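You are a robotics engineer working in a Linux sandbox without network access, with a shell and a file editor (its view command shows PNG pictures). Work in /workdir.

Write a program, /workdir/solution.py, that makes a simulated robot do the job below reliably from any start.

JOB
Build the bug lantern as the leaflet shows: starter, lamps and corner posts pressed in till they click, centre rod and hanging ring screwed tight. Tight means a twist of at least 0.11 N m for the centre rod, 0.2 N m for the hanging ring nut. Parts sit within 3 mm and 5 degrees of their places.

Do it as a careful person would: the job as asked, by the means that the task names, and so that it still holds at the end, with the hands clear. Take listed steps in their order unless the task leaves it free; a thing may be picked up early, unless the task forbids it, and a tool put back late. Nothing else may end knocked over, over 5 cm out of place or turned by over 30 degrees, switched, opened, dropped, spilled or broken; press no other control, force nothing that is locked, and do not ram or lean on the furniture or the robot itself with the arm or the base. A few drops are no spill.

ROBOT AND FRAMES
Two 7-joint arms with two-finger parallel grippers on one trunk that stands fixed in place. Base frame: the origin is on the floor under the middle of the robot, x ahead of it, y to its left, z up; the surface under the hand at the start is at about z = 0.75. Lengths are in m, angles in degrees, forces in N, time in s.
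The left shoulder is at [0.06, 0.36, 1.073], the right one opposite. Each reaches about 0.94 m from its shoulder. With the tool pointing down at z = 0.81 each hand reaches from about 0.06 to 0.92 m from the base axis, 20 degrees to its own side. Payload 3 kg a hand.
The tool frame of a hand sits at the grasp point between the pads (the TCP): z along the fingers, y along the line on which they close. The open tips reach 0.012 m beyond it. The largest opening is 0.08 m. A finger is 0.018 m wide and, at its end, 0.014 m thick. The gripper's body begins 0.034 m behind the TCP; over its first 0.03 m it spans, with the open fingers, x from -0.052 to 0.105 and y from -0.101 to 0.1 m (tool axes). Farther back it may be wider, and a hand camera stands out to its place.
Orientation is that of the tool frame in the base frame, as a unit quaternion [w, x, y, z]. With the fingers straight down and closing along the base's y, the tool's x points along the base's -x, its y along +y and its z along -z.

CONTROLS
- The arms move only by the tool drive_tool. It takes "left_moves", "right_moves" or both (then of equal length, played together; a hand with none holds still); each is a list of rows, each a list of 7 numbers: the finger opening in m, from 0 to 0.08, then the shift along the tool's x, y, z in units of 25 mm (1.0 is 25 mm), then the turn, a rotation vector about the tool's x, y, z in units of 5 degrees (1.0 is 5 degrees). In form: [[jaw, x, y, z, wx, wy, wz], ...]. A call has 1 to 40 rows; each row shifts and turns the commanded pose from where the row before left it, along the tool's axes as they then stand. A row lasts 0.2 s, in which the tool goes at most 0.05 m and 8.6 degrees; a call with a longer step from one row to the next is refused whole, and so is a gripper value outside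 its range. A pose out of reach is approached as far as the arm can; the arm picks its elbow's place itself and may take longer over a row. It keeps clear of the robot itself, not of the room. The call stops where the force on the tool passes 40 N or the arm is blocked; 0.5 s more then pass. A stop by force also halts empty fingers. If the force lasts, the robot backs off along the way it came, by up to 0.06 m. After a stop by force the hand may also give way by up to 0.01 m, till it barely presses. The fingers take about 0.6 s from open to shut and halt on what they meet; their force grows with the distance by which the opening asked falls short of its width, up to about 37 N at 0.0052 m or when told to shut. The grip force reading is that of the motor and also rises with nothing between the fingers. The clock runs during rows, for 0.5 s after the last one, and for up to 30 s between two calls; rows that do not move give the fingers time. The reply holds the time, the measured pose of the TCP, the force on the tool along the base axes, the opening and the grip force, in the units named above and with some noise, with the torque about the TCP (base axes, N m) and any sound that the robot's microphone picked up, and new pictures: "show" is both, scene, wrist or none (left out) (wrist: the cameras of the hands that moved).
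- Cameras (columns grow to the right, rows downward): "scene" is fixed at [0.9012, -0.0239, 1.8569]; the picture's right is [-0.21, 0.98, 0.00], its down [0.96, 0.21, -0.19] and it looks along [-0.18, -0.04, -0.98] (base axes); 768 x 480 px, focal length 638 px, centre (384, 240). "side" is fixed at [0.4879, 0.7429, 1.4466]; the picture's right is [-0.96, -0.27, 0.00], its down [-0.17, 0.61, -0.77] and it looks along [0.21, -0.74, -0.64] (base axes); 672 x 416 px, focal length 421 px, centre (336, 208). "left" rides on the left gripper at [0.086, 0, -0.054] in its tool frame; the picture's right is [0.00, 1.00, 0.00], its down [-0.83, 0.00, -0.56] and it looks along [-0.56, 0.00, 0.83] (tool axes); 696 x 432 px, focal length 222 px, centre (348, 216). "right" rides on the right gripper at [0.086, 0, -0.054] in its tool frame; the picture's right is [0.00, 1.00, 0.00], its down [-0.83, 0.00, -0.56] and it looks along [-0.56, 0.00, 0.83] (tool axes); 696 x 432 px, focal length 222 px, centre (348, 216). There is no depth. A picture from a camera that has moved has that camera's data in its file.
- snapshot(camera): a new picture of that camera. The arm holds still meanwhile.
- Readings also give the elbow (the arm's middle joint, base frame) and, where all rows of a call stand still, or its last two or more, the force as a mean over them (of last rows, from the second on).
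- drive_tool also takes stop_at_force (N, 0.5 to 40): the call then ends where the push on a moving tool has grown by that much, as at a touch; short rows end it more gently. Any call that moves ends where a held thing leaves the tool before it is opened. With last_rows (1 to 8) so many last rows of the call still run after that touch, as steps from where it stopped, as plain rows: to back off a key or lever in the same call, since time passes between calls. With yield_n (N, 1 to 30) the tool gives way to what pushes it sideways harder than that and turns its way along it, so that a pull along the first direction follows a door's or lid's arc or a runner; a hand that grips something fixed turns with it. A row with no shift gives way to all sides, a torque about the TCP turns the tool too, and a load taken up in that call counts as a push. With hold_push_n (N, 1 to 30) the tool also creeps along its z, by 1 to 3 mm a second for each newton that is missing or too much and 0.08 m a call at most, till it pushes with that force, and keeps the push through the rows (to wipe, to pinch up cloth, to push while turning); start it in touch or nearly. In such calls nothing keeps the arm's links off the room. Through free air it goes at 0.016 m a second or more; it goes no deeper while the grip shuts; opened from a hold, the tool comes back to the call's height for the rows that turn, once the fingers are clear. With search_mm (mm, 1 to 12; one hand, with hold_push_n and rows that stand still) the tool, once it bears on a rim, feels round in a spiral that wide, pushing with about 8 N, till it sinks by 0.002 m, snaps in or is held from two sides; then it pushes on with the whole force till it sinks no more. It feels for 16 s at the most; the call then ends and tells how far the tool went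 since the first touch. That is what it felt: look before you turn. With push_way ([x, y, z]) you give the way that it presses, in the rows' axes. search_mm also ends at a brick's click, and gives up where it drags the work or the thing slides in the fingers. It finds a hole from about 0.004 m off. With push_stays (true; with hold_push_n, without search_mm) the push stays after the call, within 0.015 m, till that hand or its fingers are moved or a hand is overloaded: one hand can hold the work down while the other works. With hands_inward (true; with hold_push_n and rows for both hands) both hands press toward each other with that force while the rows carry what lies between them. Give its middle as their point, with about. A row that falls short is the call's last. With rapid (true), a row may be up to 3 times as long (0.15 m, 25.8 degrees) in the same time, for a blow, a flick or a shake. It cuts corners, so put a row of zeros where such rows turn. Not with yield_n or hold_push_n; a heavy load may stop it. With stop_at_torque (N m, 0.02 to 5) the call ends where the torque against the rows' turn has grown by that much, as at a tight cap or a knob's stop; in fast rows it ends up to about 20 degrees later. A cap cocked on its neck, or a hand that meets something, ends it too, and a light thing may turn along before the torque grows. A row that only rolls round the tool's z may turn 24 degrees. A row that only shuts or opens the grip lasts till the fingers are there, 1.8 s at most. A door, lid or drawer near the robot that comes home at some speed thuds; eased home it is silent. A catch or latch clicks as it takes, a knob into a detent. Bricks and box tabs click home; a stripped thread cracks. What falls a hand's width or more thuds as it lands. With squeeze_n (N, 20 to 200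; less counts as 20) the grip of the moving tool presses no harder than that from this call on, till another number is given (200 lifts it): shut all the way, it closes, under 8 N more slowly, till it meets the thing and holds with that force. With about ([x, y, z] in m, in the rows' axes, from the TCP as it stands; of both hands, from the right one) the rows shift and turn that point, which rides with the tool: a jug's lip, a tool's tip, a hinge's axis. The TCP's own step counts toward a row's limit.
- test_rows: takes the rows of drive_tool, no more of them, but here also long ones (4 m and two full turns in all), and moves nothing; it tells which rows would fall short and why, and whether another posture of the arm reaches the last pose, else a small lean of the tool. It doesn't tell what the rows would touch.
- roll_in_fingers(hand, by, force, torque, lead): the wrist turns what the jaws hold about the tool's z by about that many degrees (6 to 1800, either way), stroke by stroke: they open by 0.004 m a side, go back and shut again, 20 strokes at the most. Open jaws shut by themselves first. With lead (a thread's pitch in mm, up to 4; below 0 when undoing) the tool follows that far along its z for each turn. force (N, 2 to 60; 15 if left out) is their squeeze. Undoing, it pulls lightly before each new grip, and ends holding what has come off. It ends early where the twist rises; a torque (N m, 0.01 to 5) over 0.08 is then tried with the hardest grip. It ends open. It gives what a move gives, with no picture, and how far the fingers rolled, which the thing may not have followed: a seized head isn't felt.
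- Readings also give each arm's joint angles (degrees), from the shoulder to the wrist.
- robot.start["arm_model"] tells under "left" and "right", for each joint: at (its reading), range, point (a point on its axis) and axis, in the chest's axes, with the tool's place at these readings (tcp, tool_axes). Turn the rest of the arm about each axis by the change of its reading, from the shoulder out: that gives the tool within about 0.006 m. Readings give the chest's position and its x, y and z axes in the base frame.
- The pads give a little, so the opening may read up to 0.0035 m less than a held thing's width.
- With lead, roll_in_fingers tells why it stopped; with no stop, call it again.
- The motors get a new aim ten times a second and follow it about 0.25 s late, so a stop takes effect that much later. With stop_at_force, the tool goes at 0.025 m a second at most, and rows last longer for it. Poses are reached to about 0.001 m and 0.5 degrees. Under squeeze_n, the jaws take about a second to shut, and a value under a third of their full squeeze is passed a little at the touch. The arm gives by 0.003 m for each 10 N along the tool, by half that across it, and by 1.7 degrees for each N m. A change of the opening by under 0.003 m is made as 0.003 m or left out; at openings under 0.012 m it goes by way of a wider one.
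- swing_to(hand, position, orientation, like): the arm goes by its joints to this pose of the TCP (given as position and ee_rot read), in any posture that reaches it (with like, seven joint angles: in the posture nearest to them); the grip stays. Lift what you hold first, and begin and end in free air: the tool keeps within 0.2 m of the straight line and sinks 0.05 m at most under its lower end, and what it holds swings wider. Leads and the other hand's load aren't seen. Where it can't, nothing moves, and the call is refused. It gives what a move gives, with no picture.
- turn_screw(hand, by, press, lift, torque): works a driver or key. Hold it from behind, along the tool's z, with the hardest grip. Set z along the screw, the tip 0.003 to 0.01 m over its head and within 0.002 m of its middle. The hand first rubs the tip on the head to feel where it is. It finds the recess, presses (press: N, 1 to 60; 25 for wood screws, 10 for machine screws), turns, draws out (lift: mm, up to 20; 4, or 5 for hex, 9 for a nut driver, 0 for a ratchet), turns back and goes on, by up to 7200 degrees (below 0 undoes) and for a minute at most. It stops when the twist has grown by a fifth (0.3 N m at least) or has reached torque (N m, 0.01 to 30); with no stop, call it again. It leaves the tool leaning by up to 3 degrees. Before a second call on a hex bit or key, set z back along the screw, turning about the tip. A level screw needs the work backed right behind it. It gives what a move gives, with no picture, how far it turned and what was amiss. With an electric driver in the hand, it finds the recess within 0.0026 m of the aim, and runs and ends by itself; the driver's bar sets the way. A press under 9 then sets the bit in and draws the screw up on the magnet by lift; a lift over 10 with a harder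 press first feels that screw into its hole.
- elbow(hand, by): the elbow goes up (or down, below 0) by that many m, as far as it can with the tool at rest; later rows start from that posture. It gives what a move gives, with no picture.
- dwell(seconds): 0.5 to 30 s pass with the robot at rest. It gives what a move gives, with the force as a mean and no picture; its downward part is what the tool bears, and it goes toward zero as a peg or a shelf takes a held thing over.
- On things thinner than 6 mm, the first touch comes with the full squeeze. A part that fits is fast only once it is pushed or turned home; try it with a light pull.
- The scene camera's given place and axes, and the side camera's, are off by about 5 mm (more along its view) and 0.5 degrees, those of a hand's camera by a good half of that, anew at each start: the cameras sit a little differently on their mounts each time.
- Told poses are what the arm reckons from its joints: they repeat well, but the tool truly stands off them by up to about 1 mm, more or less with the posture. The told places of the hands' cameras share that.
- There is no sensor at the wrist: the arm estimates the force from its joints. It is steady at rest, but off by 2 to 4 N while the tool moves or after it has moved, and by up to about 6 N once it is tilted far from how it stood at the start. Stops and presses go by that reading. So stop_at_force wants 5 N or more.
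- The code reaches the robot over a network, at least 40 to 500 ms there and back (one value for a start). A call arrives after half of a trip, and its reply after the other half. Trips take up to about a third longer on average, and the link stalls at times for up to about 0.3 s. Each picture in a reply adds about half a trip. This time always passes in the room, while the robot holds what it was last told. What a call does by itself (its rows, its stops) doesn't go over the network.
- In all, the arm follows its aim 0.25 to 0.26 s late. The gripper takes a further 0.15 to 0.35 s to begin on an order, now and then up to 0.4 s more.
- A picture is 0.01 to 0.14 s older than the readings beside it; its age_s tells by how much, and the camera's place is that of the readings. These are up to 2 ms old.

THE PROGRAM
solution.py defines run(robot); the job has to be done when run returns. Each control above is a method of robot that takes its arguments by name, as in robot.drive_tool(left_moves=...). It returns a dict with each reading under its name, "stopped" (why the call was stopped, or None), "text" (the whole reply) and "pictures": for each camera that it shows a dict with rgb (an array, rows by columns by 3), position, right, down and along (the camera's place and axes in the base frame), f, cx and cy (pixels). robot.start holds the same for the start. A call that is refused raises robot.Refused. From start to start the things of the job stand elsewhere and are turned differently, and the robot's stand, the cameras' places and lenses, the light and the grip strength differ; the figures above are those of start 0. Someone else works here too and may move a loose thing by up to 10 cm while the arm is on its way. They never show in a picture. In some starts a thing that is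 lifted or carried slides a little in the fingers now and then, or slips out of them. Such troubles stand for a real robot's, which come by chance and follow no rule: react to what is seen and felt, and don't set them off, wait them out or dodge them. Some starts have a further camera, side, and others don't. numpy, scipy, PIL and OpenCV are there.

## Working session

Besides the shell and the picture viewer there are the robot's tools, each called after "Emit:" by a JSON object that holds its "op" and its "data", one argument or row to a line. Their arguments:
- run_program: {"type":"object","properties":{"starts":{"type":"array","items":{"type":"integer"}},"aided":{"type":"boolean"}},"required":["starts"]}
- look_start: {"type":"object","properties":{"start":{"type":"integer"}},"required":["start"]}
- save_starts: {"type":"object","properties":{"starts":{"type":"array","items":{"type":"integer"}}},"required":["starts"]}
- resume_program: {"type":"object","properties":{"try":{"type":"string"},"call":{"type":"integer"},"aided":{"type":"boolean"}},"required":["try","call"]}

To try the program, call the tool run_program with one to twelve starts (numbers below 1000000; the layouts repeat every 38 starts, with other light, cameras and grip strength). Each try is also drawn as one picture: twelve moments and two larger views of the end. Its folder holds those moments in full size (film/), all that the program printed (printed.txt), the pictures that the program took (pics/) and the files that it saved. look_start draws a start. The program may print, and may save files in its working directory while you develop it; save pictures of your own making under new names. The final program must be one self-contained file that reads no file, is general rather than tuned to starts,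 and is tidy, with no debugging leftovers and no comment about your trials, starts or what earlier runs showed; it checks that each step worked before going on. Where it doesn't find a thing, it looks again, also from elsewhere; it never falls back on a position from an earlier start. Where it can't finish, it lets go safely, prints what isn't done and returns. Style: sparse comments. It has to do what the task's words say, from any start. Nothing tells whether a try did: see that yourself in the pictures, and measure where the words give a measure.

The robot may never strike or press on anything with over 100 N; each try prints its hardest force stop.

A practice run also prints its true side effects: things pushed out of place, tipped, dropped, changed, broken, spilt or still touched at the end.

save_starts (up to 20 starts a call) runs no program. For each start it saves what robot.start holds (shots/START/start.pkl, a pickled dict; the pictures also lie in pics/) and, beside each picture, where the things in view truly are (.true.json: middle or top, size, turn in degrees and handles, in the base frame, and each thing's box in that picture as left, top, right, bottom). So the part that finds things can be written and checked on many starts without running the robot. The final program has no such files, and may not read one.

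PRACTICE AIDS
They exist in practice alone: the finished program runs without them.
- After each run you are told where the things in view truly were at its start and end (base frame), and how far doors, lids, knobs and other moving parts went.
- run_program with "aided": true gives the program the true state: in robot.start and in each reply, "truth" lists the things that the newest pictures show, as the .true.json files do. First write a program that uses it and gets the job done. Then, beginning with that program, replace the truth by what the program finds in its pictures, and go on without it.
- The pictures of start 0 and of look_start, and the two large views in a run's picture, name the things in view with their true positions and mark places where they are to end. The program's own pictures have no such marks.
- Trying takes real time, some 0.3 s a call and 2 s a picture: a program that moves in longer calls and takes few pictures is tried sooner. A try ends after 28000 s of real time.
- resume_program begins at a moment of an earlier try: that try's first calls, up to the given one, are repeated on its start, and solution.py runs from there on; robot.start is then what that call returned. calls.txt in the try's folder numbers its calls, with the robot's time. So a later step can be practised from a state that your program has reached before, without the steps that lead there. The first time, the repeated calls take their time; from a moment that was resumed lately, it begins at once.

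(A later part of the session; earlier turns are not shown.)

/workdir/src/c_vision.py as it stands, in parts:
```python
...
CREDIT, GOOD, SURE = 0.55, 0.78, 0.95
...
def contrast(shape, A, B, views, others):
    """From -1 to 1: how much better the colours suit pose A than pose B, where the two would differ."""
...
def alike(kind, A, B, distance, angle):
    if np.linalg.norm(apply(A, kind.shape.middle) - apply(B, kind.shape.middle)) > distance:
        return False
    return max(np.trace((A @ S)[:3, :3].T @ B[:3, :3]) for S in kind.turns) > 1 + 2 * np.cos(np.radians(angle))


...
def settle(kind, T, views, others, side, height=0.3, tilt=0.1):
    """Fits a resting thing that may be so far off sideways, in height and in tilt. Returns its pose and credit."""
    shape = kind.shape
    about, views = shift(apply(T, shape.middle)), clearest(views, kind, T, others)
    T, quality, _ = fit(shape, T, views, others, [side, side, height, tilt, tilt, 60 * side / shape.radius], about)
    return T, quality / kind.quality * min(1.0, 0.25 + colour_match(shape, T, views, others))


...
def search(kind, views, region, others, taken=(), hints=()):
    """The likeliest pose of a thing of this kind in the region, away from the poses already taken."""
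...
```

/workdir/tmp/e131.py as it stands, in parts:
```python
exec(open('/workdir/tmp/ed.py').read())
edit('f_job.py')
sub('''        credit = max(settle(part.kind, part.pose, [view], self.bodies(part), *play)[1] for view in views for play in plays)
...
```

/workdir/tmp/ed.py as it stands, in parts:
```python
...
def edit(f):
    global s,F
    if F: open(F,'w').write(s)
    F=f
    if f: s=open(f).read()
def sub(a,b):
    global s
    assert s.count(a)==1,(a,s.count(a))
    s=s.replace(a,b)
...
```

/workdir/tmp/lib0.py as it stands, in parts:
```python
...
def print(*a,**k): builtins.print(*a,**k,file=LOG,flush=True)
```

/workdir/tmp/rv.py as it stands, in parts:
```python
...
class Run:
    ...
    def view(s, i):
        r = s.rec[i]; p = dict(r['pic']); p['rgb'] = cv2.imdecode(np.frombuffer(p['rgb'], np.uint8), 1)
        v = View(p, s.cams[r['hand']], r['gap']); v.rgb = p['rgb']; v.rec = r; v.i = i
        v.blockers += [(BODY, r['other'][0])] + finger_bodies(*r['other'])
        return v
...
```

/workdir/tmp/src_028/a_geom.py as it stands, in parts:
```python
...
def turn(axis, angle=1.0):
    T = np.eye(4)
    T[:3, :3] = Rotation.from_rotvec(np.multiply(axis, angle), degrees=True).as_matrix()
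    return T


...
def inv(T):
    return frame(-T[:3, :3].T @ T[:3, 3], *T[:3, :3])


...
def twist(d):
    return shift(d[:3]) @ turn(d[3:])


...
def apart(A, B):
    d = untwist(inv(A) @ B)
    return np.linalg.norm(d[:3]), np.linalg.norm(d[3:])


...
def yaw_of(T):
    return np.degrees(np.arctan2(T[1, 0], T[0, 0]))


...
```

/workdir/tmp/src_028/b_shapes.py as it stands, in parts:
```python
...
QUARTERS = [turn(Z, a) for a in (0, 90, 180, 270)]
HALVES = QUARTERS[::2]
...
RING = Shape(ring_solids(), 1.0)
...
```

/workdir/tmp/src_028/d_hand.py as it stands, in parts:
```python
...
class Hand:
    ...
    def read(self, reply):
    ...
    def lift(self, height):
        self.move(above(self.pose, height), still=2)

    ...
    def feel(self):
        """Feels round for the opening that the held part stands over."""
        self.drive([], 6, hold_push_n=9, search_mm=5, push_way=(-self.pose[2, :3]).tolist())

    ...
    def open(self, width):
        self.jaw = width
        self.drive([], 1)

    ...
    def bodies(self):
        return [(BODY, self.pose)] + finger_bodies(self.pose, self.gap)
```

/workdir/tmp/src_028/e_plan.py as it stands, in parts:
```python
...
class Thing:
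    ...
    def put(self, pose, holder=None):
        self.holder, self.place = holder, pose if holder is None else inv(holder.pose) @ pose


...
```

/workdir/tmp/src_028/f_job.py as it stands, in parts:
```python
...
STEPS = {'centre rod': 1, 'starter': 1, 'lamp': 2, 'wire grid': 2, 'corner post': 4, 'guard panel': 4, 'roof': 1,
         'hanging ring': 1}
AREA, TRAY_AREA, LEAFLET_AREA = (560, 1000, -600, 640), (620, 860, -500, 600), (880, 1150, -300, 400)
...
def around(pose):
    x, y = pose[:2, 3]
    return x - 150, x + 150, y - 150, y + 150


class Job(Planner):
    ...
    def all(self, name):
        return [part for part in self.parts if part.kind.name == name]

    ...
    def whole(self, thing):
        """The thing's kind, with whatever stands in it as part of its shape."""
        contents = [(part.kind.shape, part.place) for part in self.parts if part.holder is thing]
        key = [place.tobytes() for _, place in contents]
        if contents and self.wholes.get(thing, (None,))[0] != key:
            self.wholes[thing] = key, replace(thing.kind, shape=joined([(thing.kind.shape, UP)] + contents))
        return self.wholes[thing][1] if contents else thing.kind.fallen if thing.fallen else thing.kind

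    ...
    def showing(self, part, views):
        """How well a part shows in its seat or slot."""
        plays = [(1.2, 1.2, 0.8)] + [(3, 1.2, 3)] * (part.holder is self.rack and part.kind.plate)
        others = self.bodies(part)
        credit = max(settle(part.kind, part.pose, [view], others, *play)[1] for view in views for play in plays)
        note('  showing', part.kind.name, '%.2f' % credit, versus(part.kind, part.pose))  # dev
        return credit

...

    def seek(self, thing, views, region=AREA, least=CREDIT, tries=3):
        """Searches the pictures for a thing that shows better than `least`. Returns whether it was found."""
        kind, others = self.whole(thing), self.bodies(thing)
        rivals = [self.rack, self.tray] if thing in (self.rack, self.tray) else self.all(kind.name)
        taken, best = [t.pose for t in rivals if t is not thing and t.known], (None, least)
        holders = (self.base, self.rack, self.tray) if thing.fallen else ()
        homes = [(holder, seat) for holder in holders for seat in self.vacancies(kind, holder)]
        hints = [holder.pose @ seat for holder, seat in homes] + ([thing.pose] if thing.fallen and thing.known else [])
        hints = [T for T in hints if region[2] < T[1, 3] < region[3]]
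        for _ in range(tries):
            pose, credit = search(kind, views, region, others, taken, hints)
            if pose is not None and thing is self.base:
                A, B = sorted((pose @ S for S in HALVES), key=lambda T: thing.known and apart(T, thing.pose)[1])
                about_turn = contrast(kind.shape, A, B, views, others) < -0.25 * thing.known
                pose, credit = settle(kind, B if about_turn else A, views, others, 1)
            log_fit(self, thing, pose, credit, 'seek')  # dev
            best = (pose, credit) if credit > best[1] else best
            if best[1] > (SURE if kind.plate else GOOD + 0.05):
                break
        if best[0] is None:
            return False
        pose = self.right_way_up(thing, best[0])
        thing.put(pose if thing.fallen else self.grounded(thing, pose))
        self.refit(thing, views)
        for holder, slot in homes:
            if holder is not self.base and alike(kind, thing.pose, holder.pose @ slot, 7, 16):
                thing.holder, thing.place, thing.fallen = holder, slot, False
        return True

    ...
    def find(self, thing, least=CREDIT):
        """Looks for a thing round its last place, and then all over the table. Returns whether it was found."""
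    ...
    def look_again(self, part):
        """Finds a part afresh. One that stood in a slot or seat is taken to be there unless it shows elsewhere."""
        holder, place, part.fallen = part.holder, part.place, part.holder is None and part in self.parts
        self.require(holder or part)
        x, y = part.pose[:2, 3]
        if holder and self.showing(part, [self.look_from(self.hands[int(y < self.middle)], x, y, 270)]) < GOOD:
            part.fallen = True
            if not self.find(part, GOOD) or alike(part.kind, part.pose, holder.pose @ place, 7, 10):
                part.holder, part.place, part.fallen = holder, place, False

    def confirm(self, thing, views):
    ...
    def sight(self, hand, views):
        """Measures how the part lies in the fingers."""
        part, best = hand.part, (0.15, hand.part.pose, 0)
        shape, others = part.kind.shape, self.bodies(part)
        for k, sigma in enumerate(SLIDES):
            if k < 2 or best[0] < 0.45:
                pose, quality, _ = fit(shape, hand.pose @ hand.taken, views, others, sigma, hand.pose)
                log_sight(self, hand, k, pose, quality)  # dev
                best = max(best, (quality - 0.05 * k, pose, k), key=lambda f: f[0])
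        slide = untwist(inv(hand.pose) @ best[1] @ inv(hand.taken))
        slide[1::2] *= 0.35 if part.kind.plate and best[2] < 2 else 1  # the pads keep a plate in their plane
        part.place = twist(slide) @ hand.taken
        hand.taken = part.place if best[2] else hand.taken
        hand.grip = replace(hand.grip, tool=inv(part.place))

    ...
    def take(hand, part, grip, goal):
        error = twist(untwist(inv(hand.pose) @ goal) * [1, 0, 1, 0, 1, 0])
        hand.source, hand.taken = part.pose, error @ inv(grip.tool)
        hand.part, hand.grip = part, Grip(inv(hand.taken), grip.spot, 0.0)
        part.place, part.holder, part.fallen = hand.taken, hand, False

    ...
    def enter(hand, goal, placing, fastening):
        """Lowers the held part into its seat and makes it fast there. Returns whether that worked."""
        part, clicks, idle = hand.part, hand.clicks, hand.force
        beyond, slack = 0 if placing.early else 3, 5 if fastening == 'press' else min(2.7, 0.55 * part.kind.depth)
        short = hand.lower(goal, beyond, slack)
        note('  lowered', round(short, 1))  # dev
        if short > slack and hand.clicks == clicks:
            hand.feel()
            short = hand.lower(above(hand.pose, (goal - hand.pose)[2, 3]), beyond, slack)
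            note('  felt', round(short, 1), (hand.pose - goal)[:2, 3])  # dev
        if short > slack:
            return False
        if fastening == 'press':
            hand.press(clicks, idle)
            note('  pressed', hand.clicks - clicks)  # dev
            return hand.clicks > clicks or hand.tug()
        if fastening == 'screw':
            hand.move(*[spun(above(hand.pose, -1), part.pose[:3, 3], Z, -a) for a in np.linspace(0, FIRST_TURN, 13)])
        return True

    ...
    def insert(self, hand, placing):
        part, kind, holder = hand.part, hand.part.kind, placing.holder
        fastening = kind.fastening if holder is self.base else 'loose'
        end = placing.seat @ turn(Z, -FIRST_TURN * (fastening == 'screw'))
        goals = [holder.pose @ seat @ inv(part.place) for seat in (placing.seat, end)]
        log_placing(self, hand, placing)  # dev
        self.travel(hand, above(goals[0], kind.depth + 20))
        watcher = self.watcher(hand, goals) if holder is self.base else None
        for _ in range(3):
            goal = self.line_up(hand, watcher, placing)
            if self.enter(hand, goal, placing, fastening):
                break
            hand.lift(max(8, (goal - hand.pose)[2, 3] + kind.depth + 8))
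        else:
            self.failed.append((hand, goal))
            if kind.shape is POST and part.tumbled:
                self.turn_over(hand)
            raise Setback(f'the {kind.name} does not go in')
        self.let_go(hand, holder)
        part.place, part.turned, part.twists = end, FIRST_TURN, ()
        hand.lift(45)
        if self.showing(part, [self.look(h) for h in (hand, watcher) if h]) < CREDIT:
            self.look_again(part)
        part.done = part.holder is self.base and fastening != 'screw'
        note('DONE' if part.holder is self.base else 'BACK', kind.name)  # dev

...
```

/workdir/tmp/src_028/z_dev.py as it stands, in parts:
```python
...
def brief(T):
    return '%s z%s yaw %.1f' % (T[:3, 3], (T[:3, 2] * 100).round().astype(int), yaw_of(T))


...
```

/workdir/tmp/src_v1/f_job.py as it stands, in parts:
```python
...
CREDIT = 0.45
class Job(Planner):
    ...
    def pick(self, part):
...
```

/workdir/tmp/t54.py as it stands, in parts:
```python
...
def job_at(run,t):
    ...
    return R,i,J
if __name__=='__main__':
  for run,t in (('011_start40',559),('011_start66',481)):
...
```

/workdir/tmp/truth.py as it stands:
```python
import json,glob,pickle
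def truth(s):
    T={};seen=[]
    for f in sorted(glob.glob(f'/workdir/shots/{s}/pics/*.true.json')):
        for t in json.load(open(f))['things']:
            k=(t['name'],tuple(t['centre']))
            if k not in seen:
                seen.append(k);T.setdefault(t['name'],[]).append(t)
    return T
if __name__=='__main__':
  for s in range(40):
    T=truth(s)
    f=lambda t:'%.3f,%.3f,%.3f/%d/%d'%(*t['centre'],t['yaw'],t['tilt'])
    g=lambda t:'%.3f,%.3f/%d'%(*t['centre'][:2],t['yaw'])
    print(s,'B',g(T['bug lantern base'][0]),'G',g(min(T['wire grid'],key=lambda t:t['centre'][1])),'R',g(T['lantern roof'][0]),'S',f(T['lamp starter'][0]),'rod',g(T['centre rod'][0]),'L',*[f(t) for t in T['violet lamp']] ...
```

```bash
cd /workdir/src && python3 - <<'EOF'
exec(open('/workdir/tmp/ed.py').read())
edit('f_job.py')
sub("""    def seek(self, thing, views, region=AREA, least=CREDIT, tries=3):
""","""    def right_way_round(self, pose, views):
        \"\"\"The base looks much the same turned round, and under the roof also turned by a quarter.\"\"\"
        base, roofed = self.base, self.all('roof')[0].holder is self.base
        A, B, *_ = sorted((pose @ S for S in (QUARTERS if roofed else HALVES)),
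                          key=lambda T: base.known and apart(T, base.pose)[1])
        about_turn = not roofed and contrast(self.whole(base).shape, A, B, views, self.bodies(base)) < -0.25 * base.known
        return B if about_turn else A

    def seek(self, thing, views, region=AREA, least=CREDIT, tries=3):
""")
sub("""                A, B = sorted((pose @ S for S in HALVES), key=lambda T: thing.known and apart(T, thing.pose)[1])
                about_turn = contrast(kind.shape, A, B, views, others) < -0.25 * thing.known
                pose, credit = settle(kind, B if about_turn else A, views, others, 1)
""","""                pose, credit = settle(kind, self.right_way_round(pose, views), views, others, 1)
""")
sub("""            if not self.find(part, GOOD) or alike(part.kind, part.pose, holder.pose @ place, 7, 10):
                part.holder, part.place, part.fallen = holder, place, False
""","""            found = self.find(part, GOOD)
            if found and part.kind.shape is RING:  # on its thread it may face any way
                place = place @ turn(Z, yaw_of(inv(holder.pose @ place) @ part.pose))
            if not found or alike(part.kind, part.pose, holder.pose @ place, 7, 10):
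                part.holder, part.place, part.fallen = holder, place, False
""")
edit(None)
EOF
awk 'length>120{print FILENAME": "FNR": "length}' [a-f]_*.py; cd ../tmp; cat > t142.py <<'EOF'
exec(open('t54.py').read().split("if __name__")[0])
np.set_printoptions(precision=1,suppress=True)
def note(*a): pass
def log_fit(job,thing,pose,credit,what='refit'):
    if pose is not None: print('   ',what,thing.kind.name,'%.2f'%credit,pose[:3,3],'yaw %.1f'%yaw_of(pose))
def versus(*a): return ''
for run,t,idx in (('028_start1025',1301,[170]),('028_start1025',1312,[171]),('028_start1025',1331,[172,173])):
    R,i,J=job_at(run,1288.5)
    views=[R.view(k) for k in idx]
    print(run,t,'prior yaw %.1f'%yaw_of(J.base.pose))
    for rep in range(2):
        before=J.base.pose
        J.seek(J.base,views,around(before),0.5,1)
        print('  ring showing %.2f'%J.showing(J.all('hanging ring')[0],views))
        J.base.put(before)
EOF
OMP_NUM_THREADS=1 python3 t142.py
```

```text
f_job.py: 88: 121
028_start1025 1301 prior yaw 89.7
    seek base 0.90 [655.6  47.1 751. ] yaw 89.5
    refit base 0.83 [656.   47.2 750.3] yaw 90.4
  ring showing 1.05
    seek base 1.04 [657.1  46.  750.6] yaw 89.9
    refit base 0.83 [656.   47.2 750.2] yaw 90.4
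  ring showing 1.07
028_start1025 1312 prior yaw 89.7
    seek base 1.12 [655.4  47.5 750.2] yaw 89.8
    refit base 1.04 [655.6  47.6 750.1] yaw 89.8
  ring showing 0.79
    seek base 1.07 [655.8  47.6 750.1] yaw 89.8
    refit base 1.05 [655.6  47.6 750.1] yaw 89.8
  ring showing 0.79
028_start1025 1331 prior yaw 89.7
    seek base 0.80 [655.7  48.9 750. ] yaw 90.0
    refit base 0.91 [655.7  48.2 749.6] yaw 89.8
  ring showing 1.16
    seek base 0.94 [655.1  47.6 749.8] yaw 89.9
    refit base 0.92 [655.7  48.3 749.7] yaw 89.8
  ring showing 1.15
```

```bash
cd /workdir && awk '$2>=700 && $2<=1075' runs/028_start1025/log.txt | grep "PICK\|PLACE\|SETBACK\|DONE\|BACK\|line up\|lowered\| felt\|sight" | cut -c7-12,17-150 | sed 's/  */ /g; s/spot([^)]*) //; s/ along.*//' | awk '!/sight0/' | head -110
```

```text
 703 PLACE guard panel left [ -0. -66. 44.] early 0 cost 3.4 lean 0 room 6.3 [ 28. 48. 0. 73. 0. 60. -63.]
 709 sight1 0.69 [-1.9 0.3 -0.5 -0.7 -0.8 0.1] 
 709 line up [ -1.9 1.4 -126.5] 1.1
 716 lowered 99.5
 724 felt 76.8 [-0.4 -8.1]
 726 sight1 0.65 [-3.6 0.7 -4.9 -0.8 5.7 -0.1] 
 726 line up [ 0.1 6.5 -114.6] 10.9
 728 sight1 0.64 [ 0.4 0.4 -1.3 -1. 1.6 0.2] 
 728 line up [ 0.3 -0.2 -114.8] 0.6
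 733 lowered 94.2
 740 felt 77.9 [-0.7 -8.7]
 742 sight1 0.64 [-0.2 0.4 -3.1 -0.3 8.8 0.1] 
 742 SETBACK: the guard panel has shifted in the fingers
 745 PLACE guard panel left [-42. 128. 4.] early 0 cost 4.3 lean 9 room 12.0 [-10. 32. 1. 111. 2. 28. -11.]
 750 sight1 0.61 [ 4.5 -0. 1.1 0. 2.4 0.2] 
 750 line up [ 2.4 0. -123. ] 2.5
 752 sight1 0.59 [ 2.6 -0. -1.1 0. -0.4 0.1] 
 752 line up [ -0. 0.5 -114.1] 0.3
 759 lowered 17.0
 778 felt 15.9 [-5.2 1.8]
 780 sight1 0.62 [ 3.5 0.1 -1.8 0. -2.1 0.1] 
 780 line up [ 5. -3.5 -113.9] 1.6
 781 sight1 0.63 [ 2.7 0. -1.4 0. -2. 0.1] 
 781 line up [ -0.2 0.4 -113.8] 0.4
 789 lowered 16.5
 804 felt 0.9 [-4.1 0.9]
 807 BACK guard panel
 807 PICK guard panel left at [ 37. 0. 100.]
 818 PLACE guard panel left [ -0. -66. 44.] early 0 cost 3.3 lean 1 room 6.9 [ 28. 48. -0. 72. -0. 60. -62.]
 824 sight1 0.71 [-1.6 0.4 -0.3 -0.7 -0.8 0.1] 
 824 line up [ -0.3 0.4 -127.5] 1.4
 831 lowered 96.0
 839 felt 75.6 [-0.5 -7.1]
 840 sight1 0.57 [-2.1 0.6 -5.1 -0.6 5.4 -0. ] 
 840 line up [ -0.8 6.2 -113.6] 11.0
 843 sight1 0.64 [-0.5 0.3 -4.3 -1. 4.1 0.4] 
 843 line up [ 0.6 -0.9 -115.1] 0.5
 849 lowered 90.5
 856 felt 75.6 [-0.3 -7.6]
 857 sight1 0.59 [-4.8 0.7 -5.4 -0.8 7.7 -0.1] 
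 857 line up [ -0.3 7.5 -112.9] 9.6
 859 sight1 0.57 [-0.8 0.3 -4.2 -0.5 7.5 0.2] 
 859 line up [ -0.2 -0.2 -115.8] 0.4
 865 lowered 90.5
 874 felt 73.8 [-1.4 -8.1]
 875 SETBACK: the guard panel does not go in
 877 PLACE guard panel left [ 0. 66. 44.] early 0 cost 4.6 lean 1 room 6.4 [ 33. 28. 0. 108. 1. 45. -58.]
 880 sight1 0.73 [ 0. 0.3 1. 0.1 13.5 -0.1] 
 880 SETBACK: the guard panel has shifted in the fingers
 883 PLACE guard panel left [-42. 128. 4.] early 0 cost 4.5 lean 13 room 12.0 [-10. 31. 2. 114. 3. 22. -12.]
 888 sight1 0.57 [ 3. 0. -2.2 0.1 0.7 0.2] 
 888 line up [ -0.1 0.4 -127.1] 1.1
 895 lowered 2.1
 898 BACK guard panel
 898 PICK guard panel left at [-37. 0. 100.]
 910 PLACE guard panel left [ -0. -66. 44.] early 0 cost 3.4 lean 0 room 6.4 [ 23. 41. -0. 84. -0. 55. -67.]
 919 sight1 0.69 [ 2. 0.7 1.1 0.1 -0.7 -0.8] 
 919 line up [ -1.2 -0.2 -125.7] 0.5
 926 lowered -0.7
 930 DONE guard panel
 930 PICK guard panel left at [-37. 0. 100.]
 944 PLACE guard panel left [ 0. 66. 44.] early 0 cost 4.7 lean 0 room 6.2 [ 27. 22. -0. 117. -0. 41. -63.]
 950 sight1 0.61 [ 1. 0.1 0.4 -0.3 -0.2 0.1] 
 950 line up [ 0.4 -2.3 -126.8] 0.4
 958 lowered -0.5
 961 DONE guard panel
 961 PICK guard panel left at [ 37. 0. 100.]
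 975 PLACE guard panel left [66. -0. 44.] early 0 cost 5.2 lean 0 room 2.3 [22. 34. -0. 96. -0. 49. 21.]
 979 sight1 0.78 [ 0. 0.1 -0. -0.8 -0.4 0.4] 
 979 line up [ -1.4 -0.9 -127.6] 0.7
 987 lowered -0.5
 990 DONE guard panel
 990 PICK guard panel left at [ 37. -0. 100.]
 1002 PLACE guard panel left [-66. 0. 44.] early 0 cost 4.7 lean 0 room 3.3 [31. 45. -0. 77. -0. 58. 31.]
 1007 sight1 0.73 [-4.4 0.1 -1.4 -0.7 -0.1 0.4] 
 1007 line up [ -3.3 1.4 -126.4] 1.3
 1009 sight1 0.73 [-3.8 0.2 -1.1 -0.9 -0.3 0.3] 
 1009 line up [ 0.4 0.1 -113.5] 0.3
 1016 lowered 101.7
 1022 felt 87.4 [1.1 1.8]
 1024 sight1 0.70 [-4.3 0.3 -1.8 -0.7 2. 0.1] 
 1024 line up [ -1.1 -1.5 -114.6] 9.9
 1026 sight1 0.71 [-4. 0.1 -1.5 -0.8 1.7 0.3] 
 1026 line up [ 0.4 -0.3 -112.5] 0.1
 1031 lowered 100.4
 1037 felt 86.8 [2.3 0.7]
 1039 sight1 0.71 [-4.4 0.2 -1.9 -0.9 2.1 0.2] 
 1039 line up [ -3.5 -0.5 -116. ] 9.1
 1041 sight1 0.72 [-3.7 0.1 -0.9 -0.9 2. 0.3] 
 1041 line up [ 1.5 -0.3 -113.4] 0.3
 1048 lowered 101.1
 1056 felt 86.3 [2.3 1.4]
 1057 SETBACK: the guard panel does not go in
 1059 PLACE guard panel left [-66. 0. 44.] early 0 cost 5.4 lean 1 room 2.6 [ 34. 34. -0. 96. -0. 51. -146.]
 1067 sight1 0.59 [-1.4 0.2 -1.6 -0.9 3.4 0.2] 
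 1067 line up [ -2.5 -0.3 -126.3] 1.2
 1070 sight1 0.69 [-0.7 0.2 -1. -0.1 4. -0.1] 
 1070 line up [ 0.3 0.2 -114.1] 2.2
 1072 sight1 0.57 [-0.9 0.2 -0.9 -0.9 -1.3 0.3] 
 1072 line up [ 1.1 0.4 -114.9] 1.1
```

```bash
cd /workdir && python3 - <<'EOF'
exec(open('/workdir/tmp/ed.py').read())
import os; os.chdir('src')
edit('f_job.py')
sub("""        about_turn = not roofed and contrast(self.whole(base).shape, A, B, views, self.bodies(base)) < -0.25 * base.known
        return B if about_turn else A
""","""        if roofed or contrast(self.whole(base).shape, A, B, views, self.bodies(base)) >= -0.25 * base.known:
            return A
        return B
""")
edit(None)
EOF
python3 - <<'EOF'
import glob,re,collections
st=collections.defaultdict(list)
for f in sorted(glob.glob('/workdir/runs/02[58]_start*/log.txt')+glob.glob('/workdir/runs/015_start*/log.txt')):
    cur=None
    for l in open(f):
        m=re.search(r'PLACE (.*?) (left|right) \[(.*?)\]',l)
        if m:
            z=float(m[3].split()[-1]); cur=[m[1]+(' rack' if z<6 else ''),f.split('/')[3][9:],l.split()[1],[]]; st[cur[0]].append(cur)
        m=re.search(r'  (lowered|felt) (-?[\d.]+)',l)
        if m and cur: cur[3].append(m[1][0]+m[2])
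for k,v in st.items():
    bad=[c for c in v if len(c[3])>1]
    print(k,len(v),'needed feel',len(bad),'second go',sum(len(c[3])>2 for c in v))
    if 'panel' in k or 'grid' in k:
        for c in bad: print('    ',c[1],c[2],' '.join(c[3]))
EOF
grep -n "def lower" -A50 src/d_hand.py
```

```text
centre rod 37 needed feel 0 second go 0
starter 35 needed feel 7 second go 0
lamp 75 needed feel 7 second go 0
wire grid 71 needed feel 2 second go 1
     1029 643 l9.3 f7.3 l0.3
     1034 539 l4.2 f-4.0
corner post 133 needed feel 9 second go 0
guard panel 143 needed feel 7 second go 6
     1018 900 l101.7 f100.7 l102.1 f102.2 l102.2 f102.8
     1025 703 l99.5 f76.8 l94.2 f77.9
     1025 818 l96.0 f75.6 l90.5 f75.6 l90.5 f73.8
     1025 1002 l101.7 f87.4 l100.4 f86.8 l101.1 f86.3
     1025 1059 l103.5 f88.4 l1.6
     1029 841 l97.9 f75.5
     1031 711 l4.8 f2.9 l0.2
roof 36 needed feel 5 second go 0
hanging ring 35 needed feel 3 second go 0
guard panel rack 4 needed feel 3 second go 3
     1025 745 l17.0 f15.9 l16.5 f0.9
     1029 866 l4.7 f3.9 l4.3 f4.1 l4.3 f3.8
     1029 958 l4.3 f4.0 l12.0 f-1.0
129:    def lower(self, goal, beyond, slack, force=6):
130-        """Comes down to the goal or until something bears. Returns how far above the goal it ended."""
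131-        for _ in range(4):
132-            before = self.pose[2, 3]
133-            stopped = self.move(above(goal, -beyond), stop_at_force=force)
134-            if not stopped or self.pose[2, 3] - goal[2, 3] < slack or before - self.pose[2, 3] < 1:
135-                break
136-        return self.pose[2, 3] - goal[2, 3]
137-
138-    def feel(self):
139-        """Feels round for the opening that the held part stands over."""
140-        self.drive([], 6, hold_push_n=9, search_mm=5, push_way=(-self.pose[2, :3]).tolist())
141-
142-    def press(self, clicks, idle):
143-        """Pushes straight down, giving way sideways, until there has been a further click."""
144-        start, pushed = self.pose[:3, 3], np.zeros(3)
145-        while self.clicks == clicks and pushed[2] > -45:
146-            spare = 39 - np.linalg.norm(self.force)
147-            step = np.r_[np.clip(0.15 * (self.force - idle)[:2], -1, 1), -9 if spare < 2 else -min(3, spare / 2.5)]
148-            pushed += step
149-            if self.move(shift(step) @ self.pose, stop_at_force=40):
150-                return
151-        self.move(shift(self.pose[:3, 3] - start - pushed) @ self.pose)
152-
153-    def tug(self):
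154-        """Whether the held part stays where it is under a light pull."""
155-        self.drive([], 2)
156-        before = self.pose[2, 3]
157-        self.lift(4)
158-        rise = self.pose[2, 3] - before
159-        note('  tug', round(rise, 2))  # dev
160-        self.lift(-4)
161-        return rise < 1.5
162-
163-    def swing(self, goal):
164-        x, y, z, w = Rotation.from_matrix(goal[:3, :3]).as_quat().tolist()
165-        position, like = (goal[:3, 3] / 1000).tolist(), self.arm.solve(goal[None])[0][0].tolist()
166-        self.read(self.robot.swing_to(hand=self.name, position=position, orientation=[w, x, y, z], like=like))
167-        self.drive([], 2)
168-
169-    def falls_short(self, poses):
170-        rows = self.rows(poses)
171-        return len(rows) <= 40 and 'short by' in self.robot.test_rows(**self.scaled(rows))['text']
172-
173-    def open(self, width):
174-        self.jaw = width
175-        self.drive([], 1)
176-
177-    def look(self):
178-        view = View(self.robot.snapshot(camera=self.name)['pictures'][self.name], self.camera, self.gap)
179-        self.pose = view.tool
```

```bash
cd /workdir && f(){ awk -v a=$2 -v b=$3 '$2>=a && $2<=b' runs/$1/log.txt | grep -v "test every" | cut -c7-12,17-330 | sed 's/  */ /g; s/q \[[^]]*\]//; s/{.right_mean.*//; s/{.left_mean.*//; s/.push_way[^}]*//; s/stopped in row . (.* hand): the force on the tool/STOP/' | cut -c1-230; }; f 028_start1025 703 727; echo; f 028_start1025 1007 1024 | tail -9; echo;  f 028_start1029 841 864; sed -n 40,100p src/b_shapes.py
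```

```text
 703 #373 l drive 1 [705.3 457.3 854.1]  F [-1.5, -0.4, 1.2] T [0.08, -0.28, 0.18] gap 2.7/43 
 703 PLACE guard panel left [ -0. -66. 44.] early 0 cost 3.4 lean 0 room 6.3 [ 28. 48. 0. 73. 0. 60. -63.]
 709 #374 l drive 23 [ 724.6 10.4 1019.5]  F [-0.3, -0.4, -0.2] T [-0.06, 0.03, -0.07] gap 2.7/43 
 709 view 79 left
 709 view 80 right
 709 refit base 0.91 [657. 48.7 750.2] z[ 0 0 100] yaw 89.7 
 709 watcher [ 1.4 1.5 -0.3 0. 0. 0.1] 0.96
 709 sight0 0.70 [-0.8 0.2 -0.3 -0.7 -0.9 0.1] 
 709 sight1 0.69 [-1.9 0.3 -0.5 -0.7 -0.8 0.1] 
 709 line up [ -1.9 1.4 -126.5] 1.1
 711 #377 l drive 3 [ 722. 12.2 1007.3]  F [-0.3, -0.7, -0.6] T [-0.06, 0.05, -0.2] gap 2.7/42 
 712 #378 l drive 3 {'stop_at_force': 6} [722.4 11.5 998. ]  F [-1.1, 0.0, 0.1] T [-0.07, 0.0, -0.1] gap 2.7/42 STOP changed by as much as was asked; the commanded pose now lies on the row's line 
 714 #379 l drive 3 {'stop_at_force': 6} [722.5 11.4 996.9]  F [-0.7, 0.4, 0.5] T [-0.14, 0.02, -0.04] gap 2.7/42 STOP changed by as much as was asked; the commanded pose now lies on the row's line 
 715 #380 l drive 3 {'stop_at_force': 6} [722.6 11.1 995.3]  F [-0.7, -1.2, -0.5] T [-0.04, 0.0, 0.0] gap 2.7/43 STOP changed by as much as was asked; the commanded pose now lies on the row's line 
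 716 #381 l drive 3 {'stop_at_force': 6} [722.6 11.5 992.8]  F [0.3, 0.3, 0.3] T [-0.25, 0.12, 0.1] gap 2.7/43 STOP changed by as much as was asked; the commanded pose now lies on the row's line 
 716 lowered 99.5
 722 #382 l drive 6 {'hold_push_n': 9, 'search_mm': 5, } [722.5 3.8 972.3]  F [-0.8, 0.3, 1.0] T [-0.13, -0.14, 0.08] gap 2.7/43 stopped in row 6 (left hand): it sank and bears again, or is held from two 
 723 #383 l drive 2 {'stop_at_force': 6} [722.3 3.4 970.7]  F [-0.3, -0.4, -0.2] T [0.0, -0.15, 0.07] gap 2.7/43 STOP changed by as much as was asked; the commanded pose now lies on the row's line 
 724 #384 l drive 2 {'stop_at_force': 6} [722.7 3.5 970.1]  F [-0.7, -1.3, 1.1] T [0.01, -0.11, 0.07] gap 2.7/43 STOP changed by as much as was asked; the commanded pose now lies on the row's line 
 724 felt 76.8 [-0.4 -8.1]
 726 #385 l drive 3 [ 722.6 3.9 1007.2]  F [-0.4, 0.1, -0.1] T [0.07, 0.05, -0.03] gap 2.7/44 
 726 view 81 left
 726 view 82 right
 726 refit base 0.84 [657.1 49.1 750.1] z[ 0 0 100] yaw 89.8 
 726 watcher [ 1.2 1.7 -0.4 0. 0. 0.1] 0.97
 726 sight0 0.64 [ 0.5 0.7 -0.5 -0.8 1.1 0. ] 
 726 sight1 0.65 [-3.6 0.7 -4.9 -0.8 5.7 -0.1] 
 726 line up [ 0.1 6.5 -114.6] 10.9

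 1022 felt 87.4 [1.1 1.8]
 1024 #546 l drive 3 [ 692.5 -16.9 1006.2]  F [0.6, -1.6, 0.3] T [-0.07, 0.09, 0.19] gap 2.7/42 
 1024 view 127 left
 1024 view 128 right
 1024 refit base 0.86 [656.6 48.4 749.5] z[ 0 -1 100] yaw 90.0 
 1024 watcher [ 1. 0.1 -0.6 -0. 0. -0.2] 0.98
 1024 sight0 0.69 [-2.5 0.2 -1.7 -0.8 0. 0.1] 
 1024 sight1 0.70 [-4.3 0.3 -1.8 -0.7 2. 0.1] 
 1024 line up [ -1.1 -1.5 -114.6] 9.9

 841 #468 l drive 1 [705.6 458.3 854.3]  F [0.6, -1.2, 0.2] T [0.01, -0.16, -0.18] gap 2.7/50 
 841 PLACE guard panel left [ 0. 66. 44.] early 0 cost 3.3 lean 0 room 6.9 [ 28. 47. -0. 73. -0. 60. -65.]
 846 #469 l drive 23 [ 723.4 9.2 1018.2]  F [0.4, -1.0, -0.6] T [0.04, -0.08, -0.15] gap 2.7/50 
 846 view 105 left
 846 view 106 right
 846 refit base 0.96 [657.6 51.2 750.3] z[ 0 0 100] yaw -93.0 
 846 watcher [-0.7 -1.6 -0.8 0. 0. 0.2] 1.05
 846 sight0 0.77 [-1.2 0.2 -0.1 -0.3 -1. 0.1] 
 846 sight1 0.78 [-1.7 0.2 -0. -0.3 -0.8 0.1] 
 846 line up [ -2.5 2.5 -124.4] 1.0
 848 #472 l drive 3 [ 720.6 11.7 1007.9]  F [0.9, 0.1, -1.8] T [-0.08, -0.06, -0.23] gap 2.7/50 
 848 view 107 left
 848 view 108 right
 848 refit base 1.03 [657.6 51.1 750.2] z[ 0 0 100] yaw -93.0 
 848 watcher [-0.8 -1.6 -1. 0. 0. 0.1] 1.05
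 848 sight0 0.74 [-0.5 0.2 -0.6 -0.3 -1.6 -0.1] 
 848 sight1 0.74 [-1. 0.1 -0.6 -0.4 -1. -0. ] 
 848 line up [ 0.2 -0.8 -114.7] 0.9
 849 #475 l drive 3 [ 720.8 11.1 1007.5]  F [1.9, -0.3, -0.2] T [-0.01, 0.05, -0.23] gap 2.7/50 
 851 #476 l drive 3 {'stop_at_force': 6} [720.8 11.3 996.9]  F [2.6, 0.6, -2.2] T [0.06, 0.11, -0.17] gap 2.7/50 STOP changed by as much as was asked; the commanded pose now lies on the row's line 
 852 #477 l drive 3 {'stop_at_force': 6} [721. 10.9 995.7]  F [2.3, 1.9, -1.3] T [-0.12, 0.12, -0.17] gap 2.7/50 STOP changed by as much as was asked; the commanded pose now lies on the row's line 
 853 #478 l drive 3 {'stop_at_force': 6} [720.7 10.9 993.2]  F [2.0, 0.8, 0.5] T [-0.04, 0.13, -0.18] gap 2.7/50 STOP changed by as much as was asked; the commanded pose now lies on the row's line 
 854 #479 l drive 3 {'stop_at_force': 6} [720.8 10.7 991.5]  F [0.0, -0.5, -1.2] T [-0.02, -0.13, -0.31] gap 2.7/50 STOP changed by as much as was asked; the commanded pose now lies on the row's line 
 854 lowered 97.9
 859 #480 l drive 6 {'hold_push_n': 9, 'search_mm': 5, } [720.8 6.5 974.7]  F [1.3, 1.5, -0.9] T [-0.2, 0.02, -0.16] gap 2.7/50 stopped in row 6 (left hand): it sank and bears again, or is held from two side
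 860 #481 l drive 2 {'stop_at_force': 6} [720.3 5.7 973.5]  F [0.8, -0.1, -1.4] T [0.05, -0.04, -0.21] gap 2.7/50 STOP changed by as much as was asked; the commanded pose now lies on the row's line 
 861 #482 l drive 2 {'stop_at_force': 6} [720. 5.3 971.9]  F [0.3, -0.2, -3.4] T [-0.02, -0.11, -0.15] gap 2.7/50 STOP changed by as much as was asked; the commanded pose now lies on the row's line 
 862 #483 l drive 2 {'stop_at_force': 6} [720.4 5.5 970.7]  F [3.6, 1.0, -2.6] T [-0.14, 0.23, -0.11] gap 2.7/50 STOP changed by as much as was asked; the commanded pose now lies on the row's line 
 863 #484 l drive 2 {'stop_at_force': 6} [720.6 5.1 969.1]  F [2.1, 0.0, -1.0] T [-0.15, 0.1, -0.11] gap 2.7/50 STOP changed by as much as was asked; the commanded pose now lies on the row's line 
 863 felt 75.5 [-0.9 -5.7]
 864 #485 l drive 3 [ 721.1 5.5 1007.8]  F [1.1, -1.5, -1.4] T [0.15, -0.01, -0.06] gap 2.7/51 
 864 view 109 left
 864 view 110 right
 864 refit base 0.98 [657.5 51.4 750. ] z[ 0 0 100] yaw -93.0 
 864 watcher [-0.7 -1.7 -0.7 0. -0. 0.1] 1.05
 864 sight0 0.68 [ 1.6 0.2 -1.3 -0.3 3.6 -0. ] 
 864 sight1 0.75 [-1. 0.3 -2.6 -0.2 7.9 -0.1] 
 864 SETBACK: the guard panel has shifted in the fingers
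ROUND = [turn(Z, a) for a in range(0, 360, 30)]


def base_solids():
    slab = [rounded(78.5, 78.5, 1, 0), rounded(81.5, 81.5, 4, 3), rounded(81.5, 81.5, 4, 28.5),
            rounded(80, 80, 2.5, FLOOR)]
    solids = paint(GREEN, [np.vstack(slab)])
    for T in QUARTERS:
        solids += paint(GREEN, socket(13.3, 13.3, 3, FLOOR, 44), T @ shift(66, 66, 0))
        solids += paint(GREEN, [box(62.2, 70, -52.7, 52.7, FLOOR, 43.7)], T)
    for T in HALVES:
        solids += paint(BLACK, socket(48.5, 5, 3, FLOOR, 42), T @ shift(0, 28.5, 0))
        solids += paint(CREAM, socket(12.5, 19.5, 3.1, FLOOR, 43), T @ shift(34, 0, 0))
    return solids + paint(CREAM, sleeve(13.4, 2.8, FLOOR, 41), shift(0, -48, 0)) + paint(STEEL, [drum(3.1, FLOOR, 41)])


def tray_solids():
    rim = walls(rounded(125.5, 165.5, 13, 0), rounded(125.5, 165.5, 13, 11.5), rounded(123.5, 163.5, 11, 11.5),
                rounded(123.5, 163.5, 11, 0))
    return paint(GREY, [np.vstack([rounded(123.5, 163.5, 11, 0), rounded(123.5, 163.5, 11, 4)])] + rim)


def plate_solids(colour, w, h, bars, bar):
    rails = [box(-w, w, -1.5, 1.5, 0, 13.5), box(-w, w, -1.5, 1.5, h - 13.5, h)]
    rails += [box(x, x + 8, -1.5, 1.5, 13.5, h - 13.5) for x in (-w, w - 8)]
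    places = np.linspace(8 - w, w - 8, bars + 2)[1:-1]
    return paint(colour, rails + [box(x - bar, x + bar, -1.2, 1.2, 13.5, h - 13.5) for x in places])


def lamp_solids():
    tube = np.vstack([disc(6.25, 24, 12), disc(6.25, 99, 12), disc(4.7, 103, 12), disc(2, 105, 12)])
    return paint(CREAM, [box(-8.8, 8.8, -16, 16, 0, 24)]) + paint(VIOLET, [tube + [0, 7.2, 0], tube - [0, 7.2, 0]])


def post_solids():
    ribs = [apply(T, box(2.6, 10, 2.6, 10, 0, 120)) for T in QUARTERS]
    return paint(BLACK, [box(-5.1, 5.1, -5.1, 5.1, 0, 120)] + ribs)


def ring_solids():
    hoop = walls(*[disc(13.6 + 2.2 * np.cos(a), 2.2 * np.sin(a), 14) for a in np.arange(10) * np.pi / 5])
    return paint(BRASS, [drum(12, 0, 16.5)]) + paint(BRASS, hoop, shift(0, 0, 31) @ turn(Y, 90))


def roof_solids():
    boss = walls(disc(13.8, 17), disc(13.8, 36), disc(3.6, 36), disc(3.6, 17))
    return paint(GREEN, [np.vstack([oblong(84, 84, 0), oblong(84, 84, 8.3), oblong(12, 12, 22)])] + boss)


ROD_SLOT = shift(95, -45, 4)
SLOTS = {('rack', 'wire grid'): [shift(-42, y, 4) for y in (-126, -76)],
         ('rack', 'corner post'): [shift(85, y, 4) for y in (-120, -40, 40, 120)],
         ('rack', 'guard panel'): [shift(-42, y, 4) for y in (-22, 28, 78, 128)],
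         ('tray', 'centre rod'): [ROD_SLOT]}


def rack_solids():
    sizes = {'wire grid': (48, 4.6), 'corner post': (13.2, 13.2), 'guard panel': (63, 4.6)}
    return tray_solids() + [s for name, size in sizes.items() for T in SLOTS['rack', name]
                            for s in paint(GREY, socket(*size, 2.6, 0, 16), T)]
```

```bash
cd /workdir/tmp && grep " view " ../runs/028_start1025/log.txt | awk '$2>=700 && $2<=730 || $2>=915 && $2<=931 || $2>=1005 && $2<=1026' | cut -c7-50 | sed 's/  */ /g' | tr '\n' ';'; cat dev.py | sed -n 20,40p
```

```text
 709 80 view 79 left; 709 80 view 80 right; 726 81 view 81 left; 726 81 view 82 right; 728 81 view 83 left; 728 81 view 84 right; 919 90 view 108 left; 919 90 view 109 right; 930 91 view 110 left; 930 91 view 111 right; 1007 97 view 123 left; 1007 97 view 124 right; 1009 97 view 125 left; 1009 97 view 126 right; 1024 98 view 127 left; 1024 98 view 128 right; 1026 98 view 129 left; 1026 98 view 130 right;    c=(Q.min(0)+Q.max(0))/2;r=(Q.max(0)-Q.min(0)).max()/2+pad;k=size/2/r
    M=np.array([[k,0,size/2-k*c[0]],[0,k,size/2-k*c[1]]])
    im=cv2.warpAffine(v.rgb[:,:,::-1],M,(size,size),flags=cv2.INTER_CUBIC);im=(255*(im/255.)**gamma).astype(np.uint8)
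    for x,y,w in P:
        q=M@[x,y,1];cv2.circle(im,(int(q[0]*8),int(q[1]*8)),9,(0,0,255) if w>0.9 else (255,0,255) if w>0.5 else (255,255,0),-1,cv2.LINE_AA,3)
    return im
def sheet(ims,cols=2,f='/workdir/tmp/a.jpg'):
    ims=list(ims)
    while len(ims)%cols: ims.append(ims[0]*0)
    cv2.imwrite(f,np.vstack([np.hstack(ims[i:i+cols]) for i in range(0,len(ims),cols)]),[1,90])
def at(x,y,z,yaw=0): return shift(x,y,z)@turn(Z,yaw)
import truth as tr
SH={'bug lantern base':BASE,'guard panel':PANEL,'wire grid':GRID,'lantern roof':ROOF,'corner post':POST,'violet lamp':LAMP,'lamp starter':STARTER,'centre rod':ROD}
def true_pose(t):
    h=t['size'][2]*500;T=at(*np.array(t['centre'])*1000,t['yaw'])
    return T@turn(Y,t['tilt'])@shift(0,0,-h)
def true_world(s):
    Tr=tr.truth(s);W={k:[true_pose(t) for t in v] for k,v in Tr.items()}
    g=min(W['wire grid'],key=lambda T:T[1,3]);p=max(W['corner post'],key=lambda T:T[1,3]);W['rack']=[g@inv(SLOTS['rack','wire grid'][0])];W['tray']=[W['centre rod'][0]@inv(ROD_SLOT)]
    return W
SH.update(rack=RACK,tray=TRAY)
```

```bash
cd /workdir && python3 - <<'EOF'
import glob,re,collections,numpy as np
np.set_printoptions(precision=1,suppress=True,linewidth=200)
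rows=[]
num=lambda s:np.array([float(x) for x in s.split()])
for f in sorted(glob.glob('/workdir/runs/02[58]_start*/log.txt')+glob.glob('/workdir/runs/015_start*/log.txt')):
    cur=None;s={};pick=None
    for l in open(f):
        m=re.search(r'PICK guard panel (\w+) .*? at \[(.*?)\] along \[(.*?)\] x \[(.*?)\]',l)
        if m: pick=(num(m[2])[0],num(m[4])[0])
        m=re.search(r'PLACE (.*?) (left|right) \[(.*?)\]',l)
        if m: cur=(m[1]=='guard panel' and num(m[3])[2]>40) and (f.split('/')[3][9:],l.split()[1],m[2]); n=0
        m=re.search(r'sight(\d) ([\d.]+) \[(.*?)\]',l)
        if m: s[int(m[1])]=(float(m[2]),num(m[3]))
        m=re.search(r'  lowered (-?[\d.]+)',l)
        if m and cur:
            # tool-x direction in which the panel's middle lies
            far=-np.sign(pick[0]*pick[1])
            rows.append((cur,n,float(m[1]),far,pick[0],s[0],s[1])); n+=1
ok=[r for r in rows if r[2]<20 and r[1]==0]
print(collections.Counter((r[3],abs(r[4])) for r in rows if r[1]==0))
def d(r): return (r[6][1]-r[5][1])*(r[5][0]>=r[6][0]-0.05)
D=np.array([d(r)*[r[3],1,1,1,r[3],1] for r in ok]); print('ok: s1-used mean',D.mean(0),'sd',D.std(0))
S=np.array([r[6][1]*[r[3],1,1,1,r[3],1] for r in ok]); print('ok: s1 mean',S.mean(0),'sd',S.std(0))
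print(np.sort(D[:,0]).round(1))
for r in rows:
    if r[2]>20 or r[1]>0: print(r[0],r[1],r[2],'far',r[3],'s0 %.2f'%r[5][0],r[5][1],'s1 %.2f'%r[6][0],r[6][1])
EOF
grep -n "^PANEL\|PANEL =\|GRID =\|plate_solids(" src/b_shapes.py
```

```text
Counter({(np.float64(1.0), np.float64(37.0)): 87, (np.float64(-1.0), np.float64(37.0)): 50})
ok: s1-used mean [-0.   0.  -0.1  0.   0.1 -0. ] sd [0.4 0.2 0.7 0.2 0.5 0.3]
ok: s1 mean [ 0.1 -0.   0.1 -0.   0.   0. ] sd [1.2 0.2 1.3 0.3 0.8 0.3]
[-1.6 -1.6 -1.5 -1.5 -1.4 -0.9 -0.8 -0.7 -0.7 -0.4 -0.3 -0.3 -0.3 -0.3 -0.3 -0.3 -0.2 -0.2 -0.2 -0.2 -0.2 -0.2 -0.2 -0.2 -0.1 -0.1 -0.1 -0.1 -0.1 -0.1 -0.1 -0.1 -0.1 -0.1 -0.1 -0.1 -0.1 -0.1 -0.1
 -0.1 -0.1 -0.1 -0.1 -0.1 -0.1 -0.1 -0.1 -0.1 -0.  -0.  -0.  -0.   0.   0.   0.   0.  -0.  -0.  -0.  -0.   0.   0.   0.   0.   0.   0.   0.   0.   0.   0.  -0.  -0.   0.   0.   0.   0.   0.   0.
 -0.  -0.  -0.   0.   0.   0.   0.   0.   0.   0.   0.   0.1  0.1  0.1  0.1  0.1  0.1  0.1  0.1  0.1  0.1  0.1  0.1  0.1  0.1  0.1  0.1  0.1  0.1  0.2  0.2  0.2  0.2  0.2  0.3  0.3  0.3  0.3  0.3
  0.3  0.4  0.4  0.4  0.4  0.4  0.4  0.7  0.7  0.8  0.9  1.   1.2  1.2]
('1018', '900', 'left') 0 101.7 far 1.0 s0 0.79 [-0.5 -0.   0.3  0.7 -1.2 -0.1] s1 0.71 [-0.4  0.3 -1.2  0.1 -4.9 -0.4]
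('1018', '900', 'left') 1 102.1 far 1.0 s0 0.79 [-0.9 -0.1 -0.3  0.6 -1.4 -0. ] s1 0.78 [ 0.1 -0.1 -3.5  0.5 -3.  -0. ]
('1018', '900', 'left') 2 102.2 far 1.0 s0 0.74 [-1.2 -0.  -0.7  0.6 -2.  -0. ] s1 0.76 [ 0.8 -0.1 -1.8  0.6 -4.3  0. ]
('1025', '703', 'left') 0 99.5 far 1.0 s0 0.70 [-0.8  0.2 -0.3 -0.7 -0.9  0.1] s1 0.69 [-1.9  0.3 -0.5 -0.7 -0.8  0.1]
('1025', '703', 'left') 1 94.2 far 1.0 s0 0.64 [ 0.5  0.4 -1.2 -1.   1.1  0.2] s1 0.64 [ 0.4  0.4 -1.3 -1.   1.6  0.2]
('1025', '818', 'left') 0 96.0 far 1.0 s0 0.71 [-1.   0.3 -0.3 -0.7 -1.   0.1] s1 0.71 [-1.6  0.4 -0.3 -0.7 -0.8  0.1]
('1025', '818', 'left') 1 90.5 far 1.0 s0 0.67 [ 0.1  0.3 -0.9 -1.4  0.6  0.2] s1 0.64 [-0.5  0.3 -4.3 -1.   4.1  0.4]
('1025', '818', 'left') 2 90.5 far 1.0 s0 0.65 [ 0.4  0.3 -1.3 -1.3  1.2  0.2] s1 0.57 [-0.8  0.3 -4.2 -0.5  7.5  0.2]
('1025', '1002', 'left') 0 101.7 far 1.0 s0 0.73 [-2.7  0.2 -1.1 -0.9 -1.3  0.2] s1 0.73 [-3.8  0.2 -1.1 -0.9 -0.3  0.3]
('1025', '1002', 'left') 1 100.4 far 1.0 s0 0.69 [-2.4  0.1 -0.1 -0.8  0.1  0.3] s1 0.71 [-4.   0.1 -1.5 -0.8  1.7  0.3]
('1025', '1002', 'left') 2 101.1 far 1.0 s0 0.71 [-2.3  0.1 -0.8 -0.9  0.5  0.3] s1 0.72 [-3.7  0.1 -0.9 -0.9  2.   0.3]
('1025', '1059', 'left') 0 103.5 far 1.0 s0 0.62 [-1.3  0.4 -0.4 -1.  -1.   0.2] s1 0.57 [-0.9  0.2 -0.9 -0.9 -1.3  0.3]
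('1025', '1059', 'left') 1 1.6 far 1.0 s0 0.63 [-0.9  0.3 -0.7 -1.   0.3  0.1] s1 0.61 [-1.1  0.1  0.1 -0.8  1.3  0.4]
('1029', '841', 'left') 0 97.9 far 1.0 s0 0.74 [-0.5  0.2 -0.6 -0.3 -1.6 -0.1] s1 0.74 [-1.   0.1 -0.6 -0.4 -1.  -0. ]
('1031', '711', 'left') 1 0.2 far 1.0 s0 0.81 [-0.1 -0.3  2.1  0.2 -0.2  0.1] s1 0.82 [-0.1 -0.2  2.3  0.2 -0.1  0. ]
62:def plate_solids(colour, w, h, bars, bar):
114:GRID = Shape(plate_solids(STEEL, 45, 100, 0, 0), 1.5)
116:PANEL = Shape(plate_solids(GREEN, 60, 104, 8, 1.5))
```

```bash
cd /workdir/src && grep -n "self.taken\|\.taken" d_hand.py e_plan.py | head; sed -n '/^class Hand/,/def read/p' d_hand.py
```

```text
d_hand.py:80:        self.part = self.grip = self.source = self.taken = None
class Hand:
    def __init__(self, robot, name):
        self.robot, self.name, self.side = robot, name, 1 if name == 'left' else -1
        self.arm, self.camera, self.jaw = Arm(robot.start, name), Camera(), 80.0
        self.part = self.grip = self.source = self.taken = None
        self.clicks = 0
        self.read(robot.start)

    def read(self, reply):
```

```bash
cd /workdir/src && python3 - <<'EOF'
exec(open('/workdir/tmp/ed.py').read())
edit('d_hand.py')
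sub("""        self.clicks = 0
        self.read(robot.start)""","""        self.clicks, self.missed = 0, False
        self.read(robot.start)""")
edit('f_job.py')
sub("""        slide[1::2] *= 0.35 if part.kind.plate and best[2] < 2 else 1  # the pads keep a plate in their plane
        part.place = twist(slide) @ hand.taken
        hand.taken = part.place if best[2] else hand.taken
""","""        if part.kind.plate and best[2] < 2 and not hand.missed:
            slide[1::2] *= 0.35  # the pads keep a plate in their plane
        part.place = twist(slide) @ hand.taken
        hand.taken = part.place if best[2] or hand.missed else hand.taken
""")
sub("""        hand.source, hand.taken = part.pose, error @ inv(grip.tool)
""","""        hand.source, hand.taken, hand.missed = part.pose, error @ inv(grip.tool), False
""")
sub("""        if short > slack and hand.clicks == clicks:
            hand.feel()
""","""        if slack < short < 60 and hand.clicks == clicks:  # higher up, feeling about would only twist a panel
            hand.feel()
""")
sub("""                break
            hand.lift(max(8, (goal - hand.pose)[2, 3] + kind.depth + 8))
""","""                break
            hand.missed = True
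            hand.lift(max(8, (goal - hand.pose)[2, 3] + kind.depth + 8))
""")
edit(None)
EOF
cd .. && tmp/build.sh final && python3 tmp/lint.py | grep -v "undefined top"; tmp/build.sh
```

```text
2306 solution.py
unused top ['run']
attrs stored never read set()
120 2306
2477 solution.py
```

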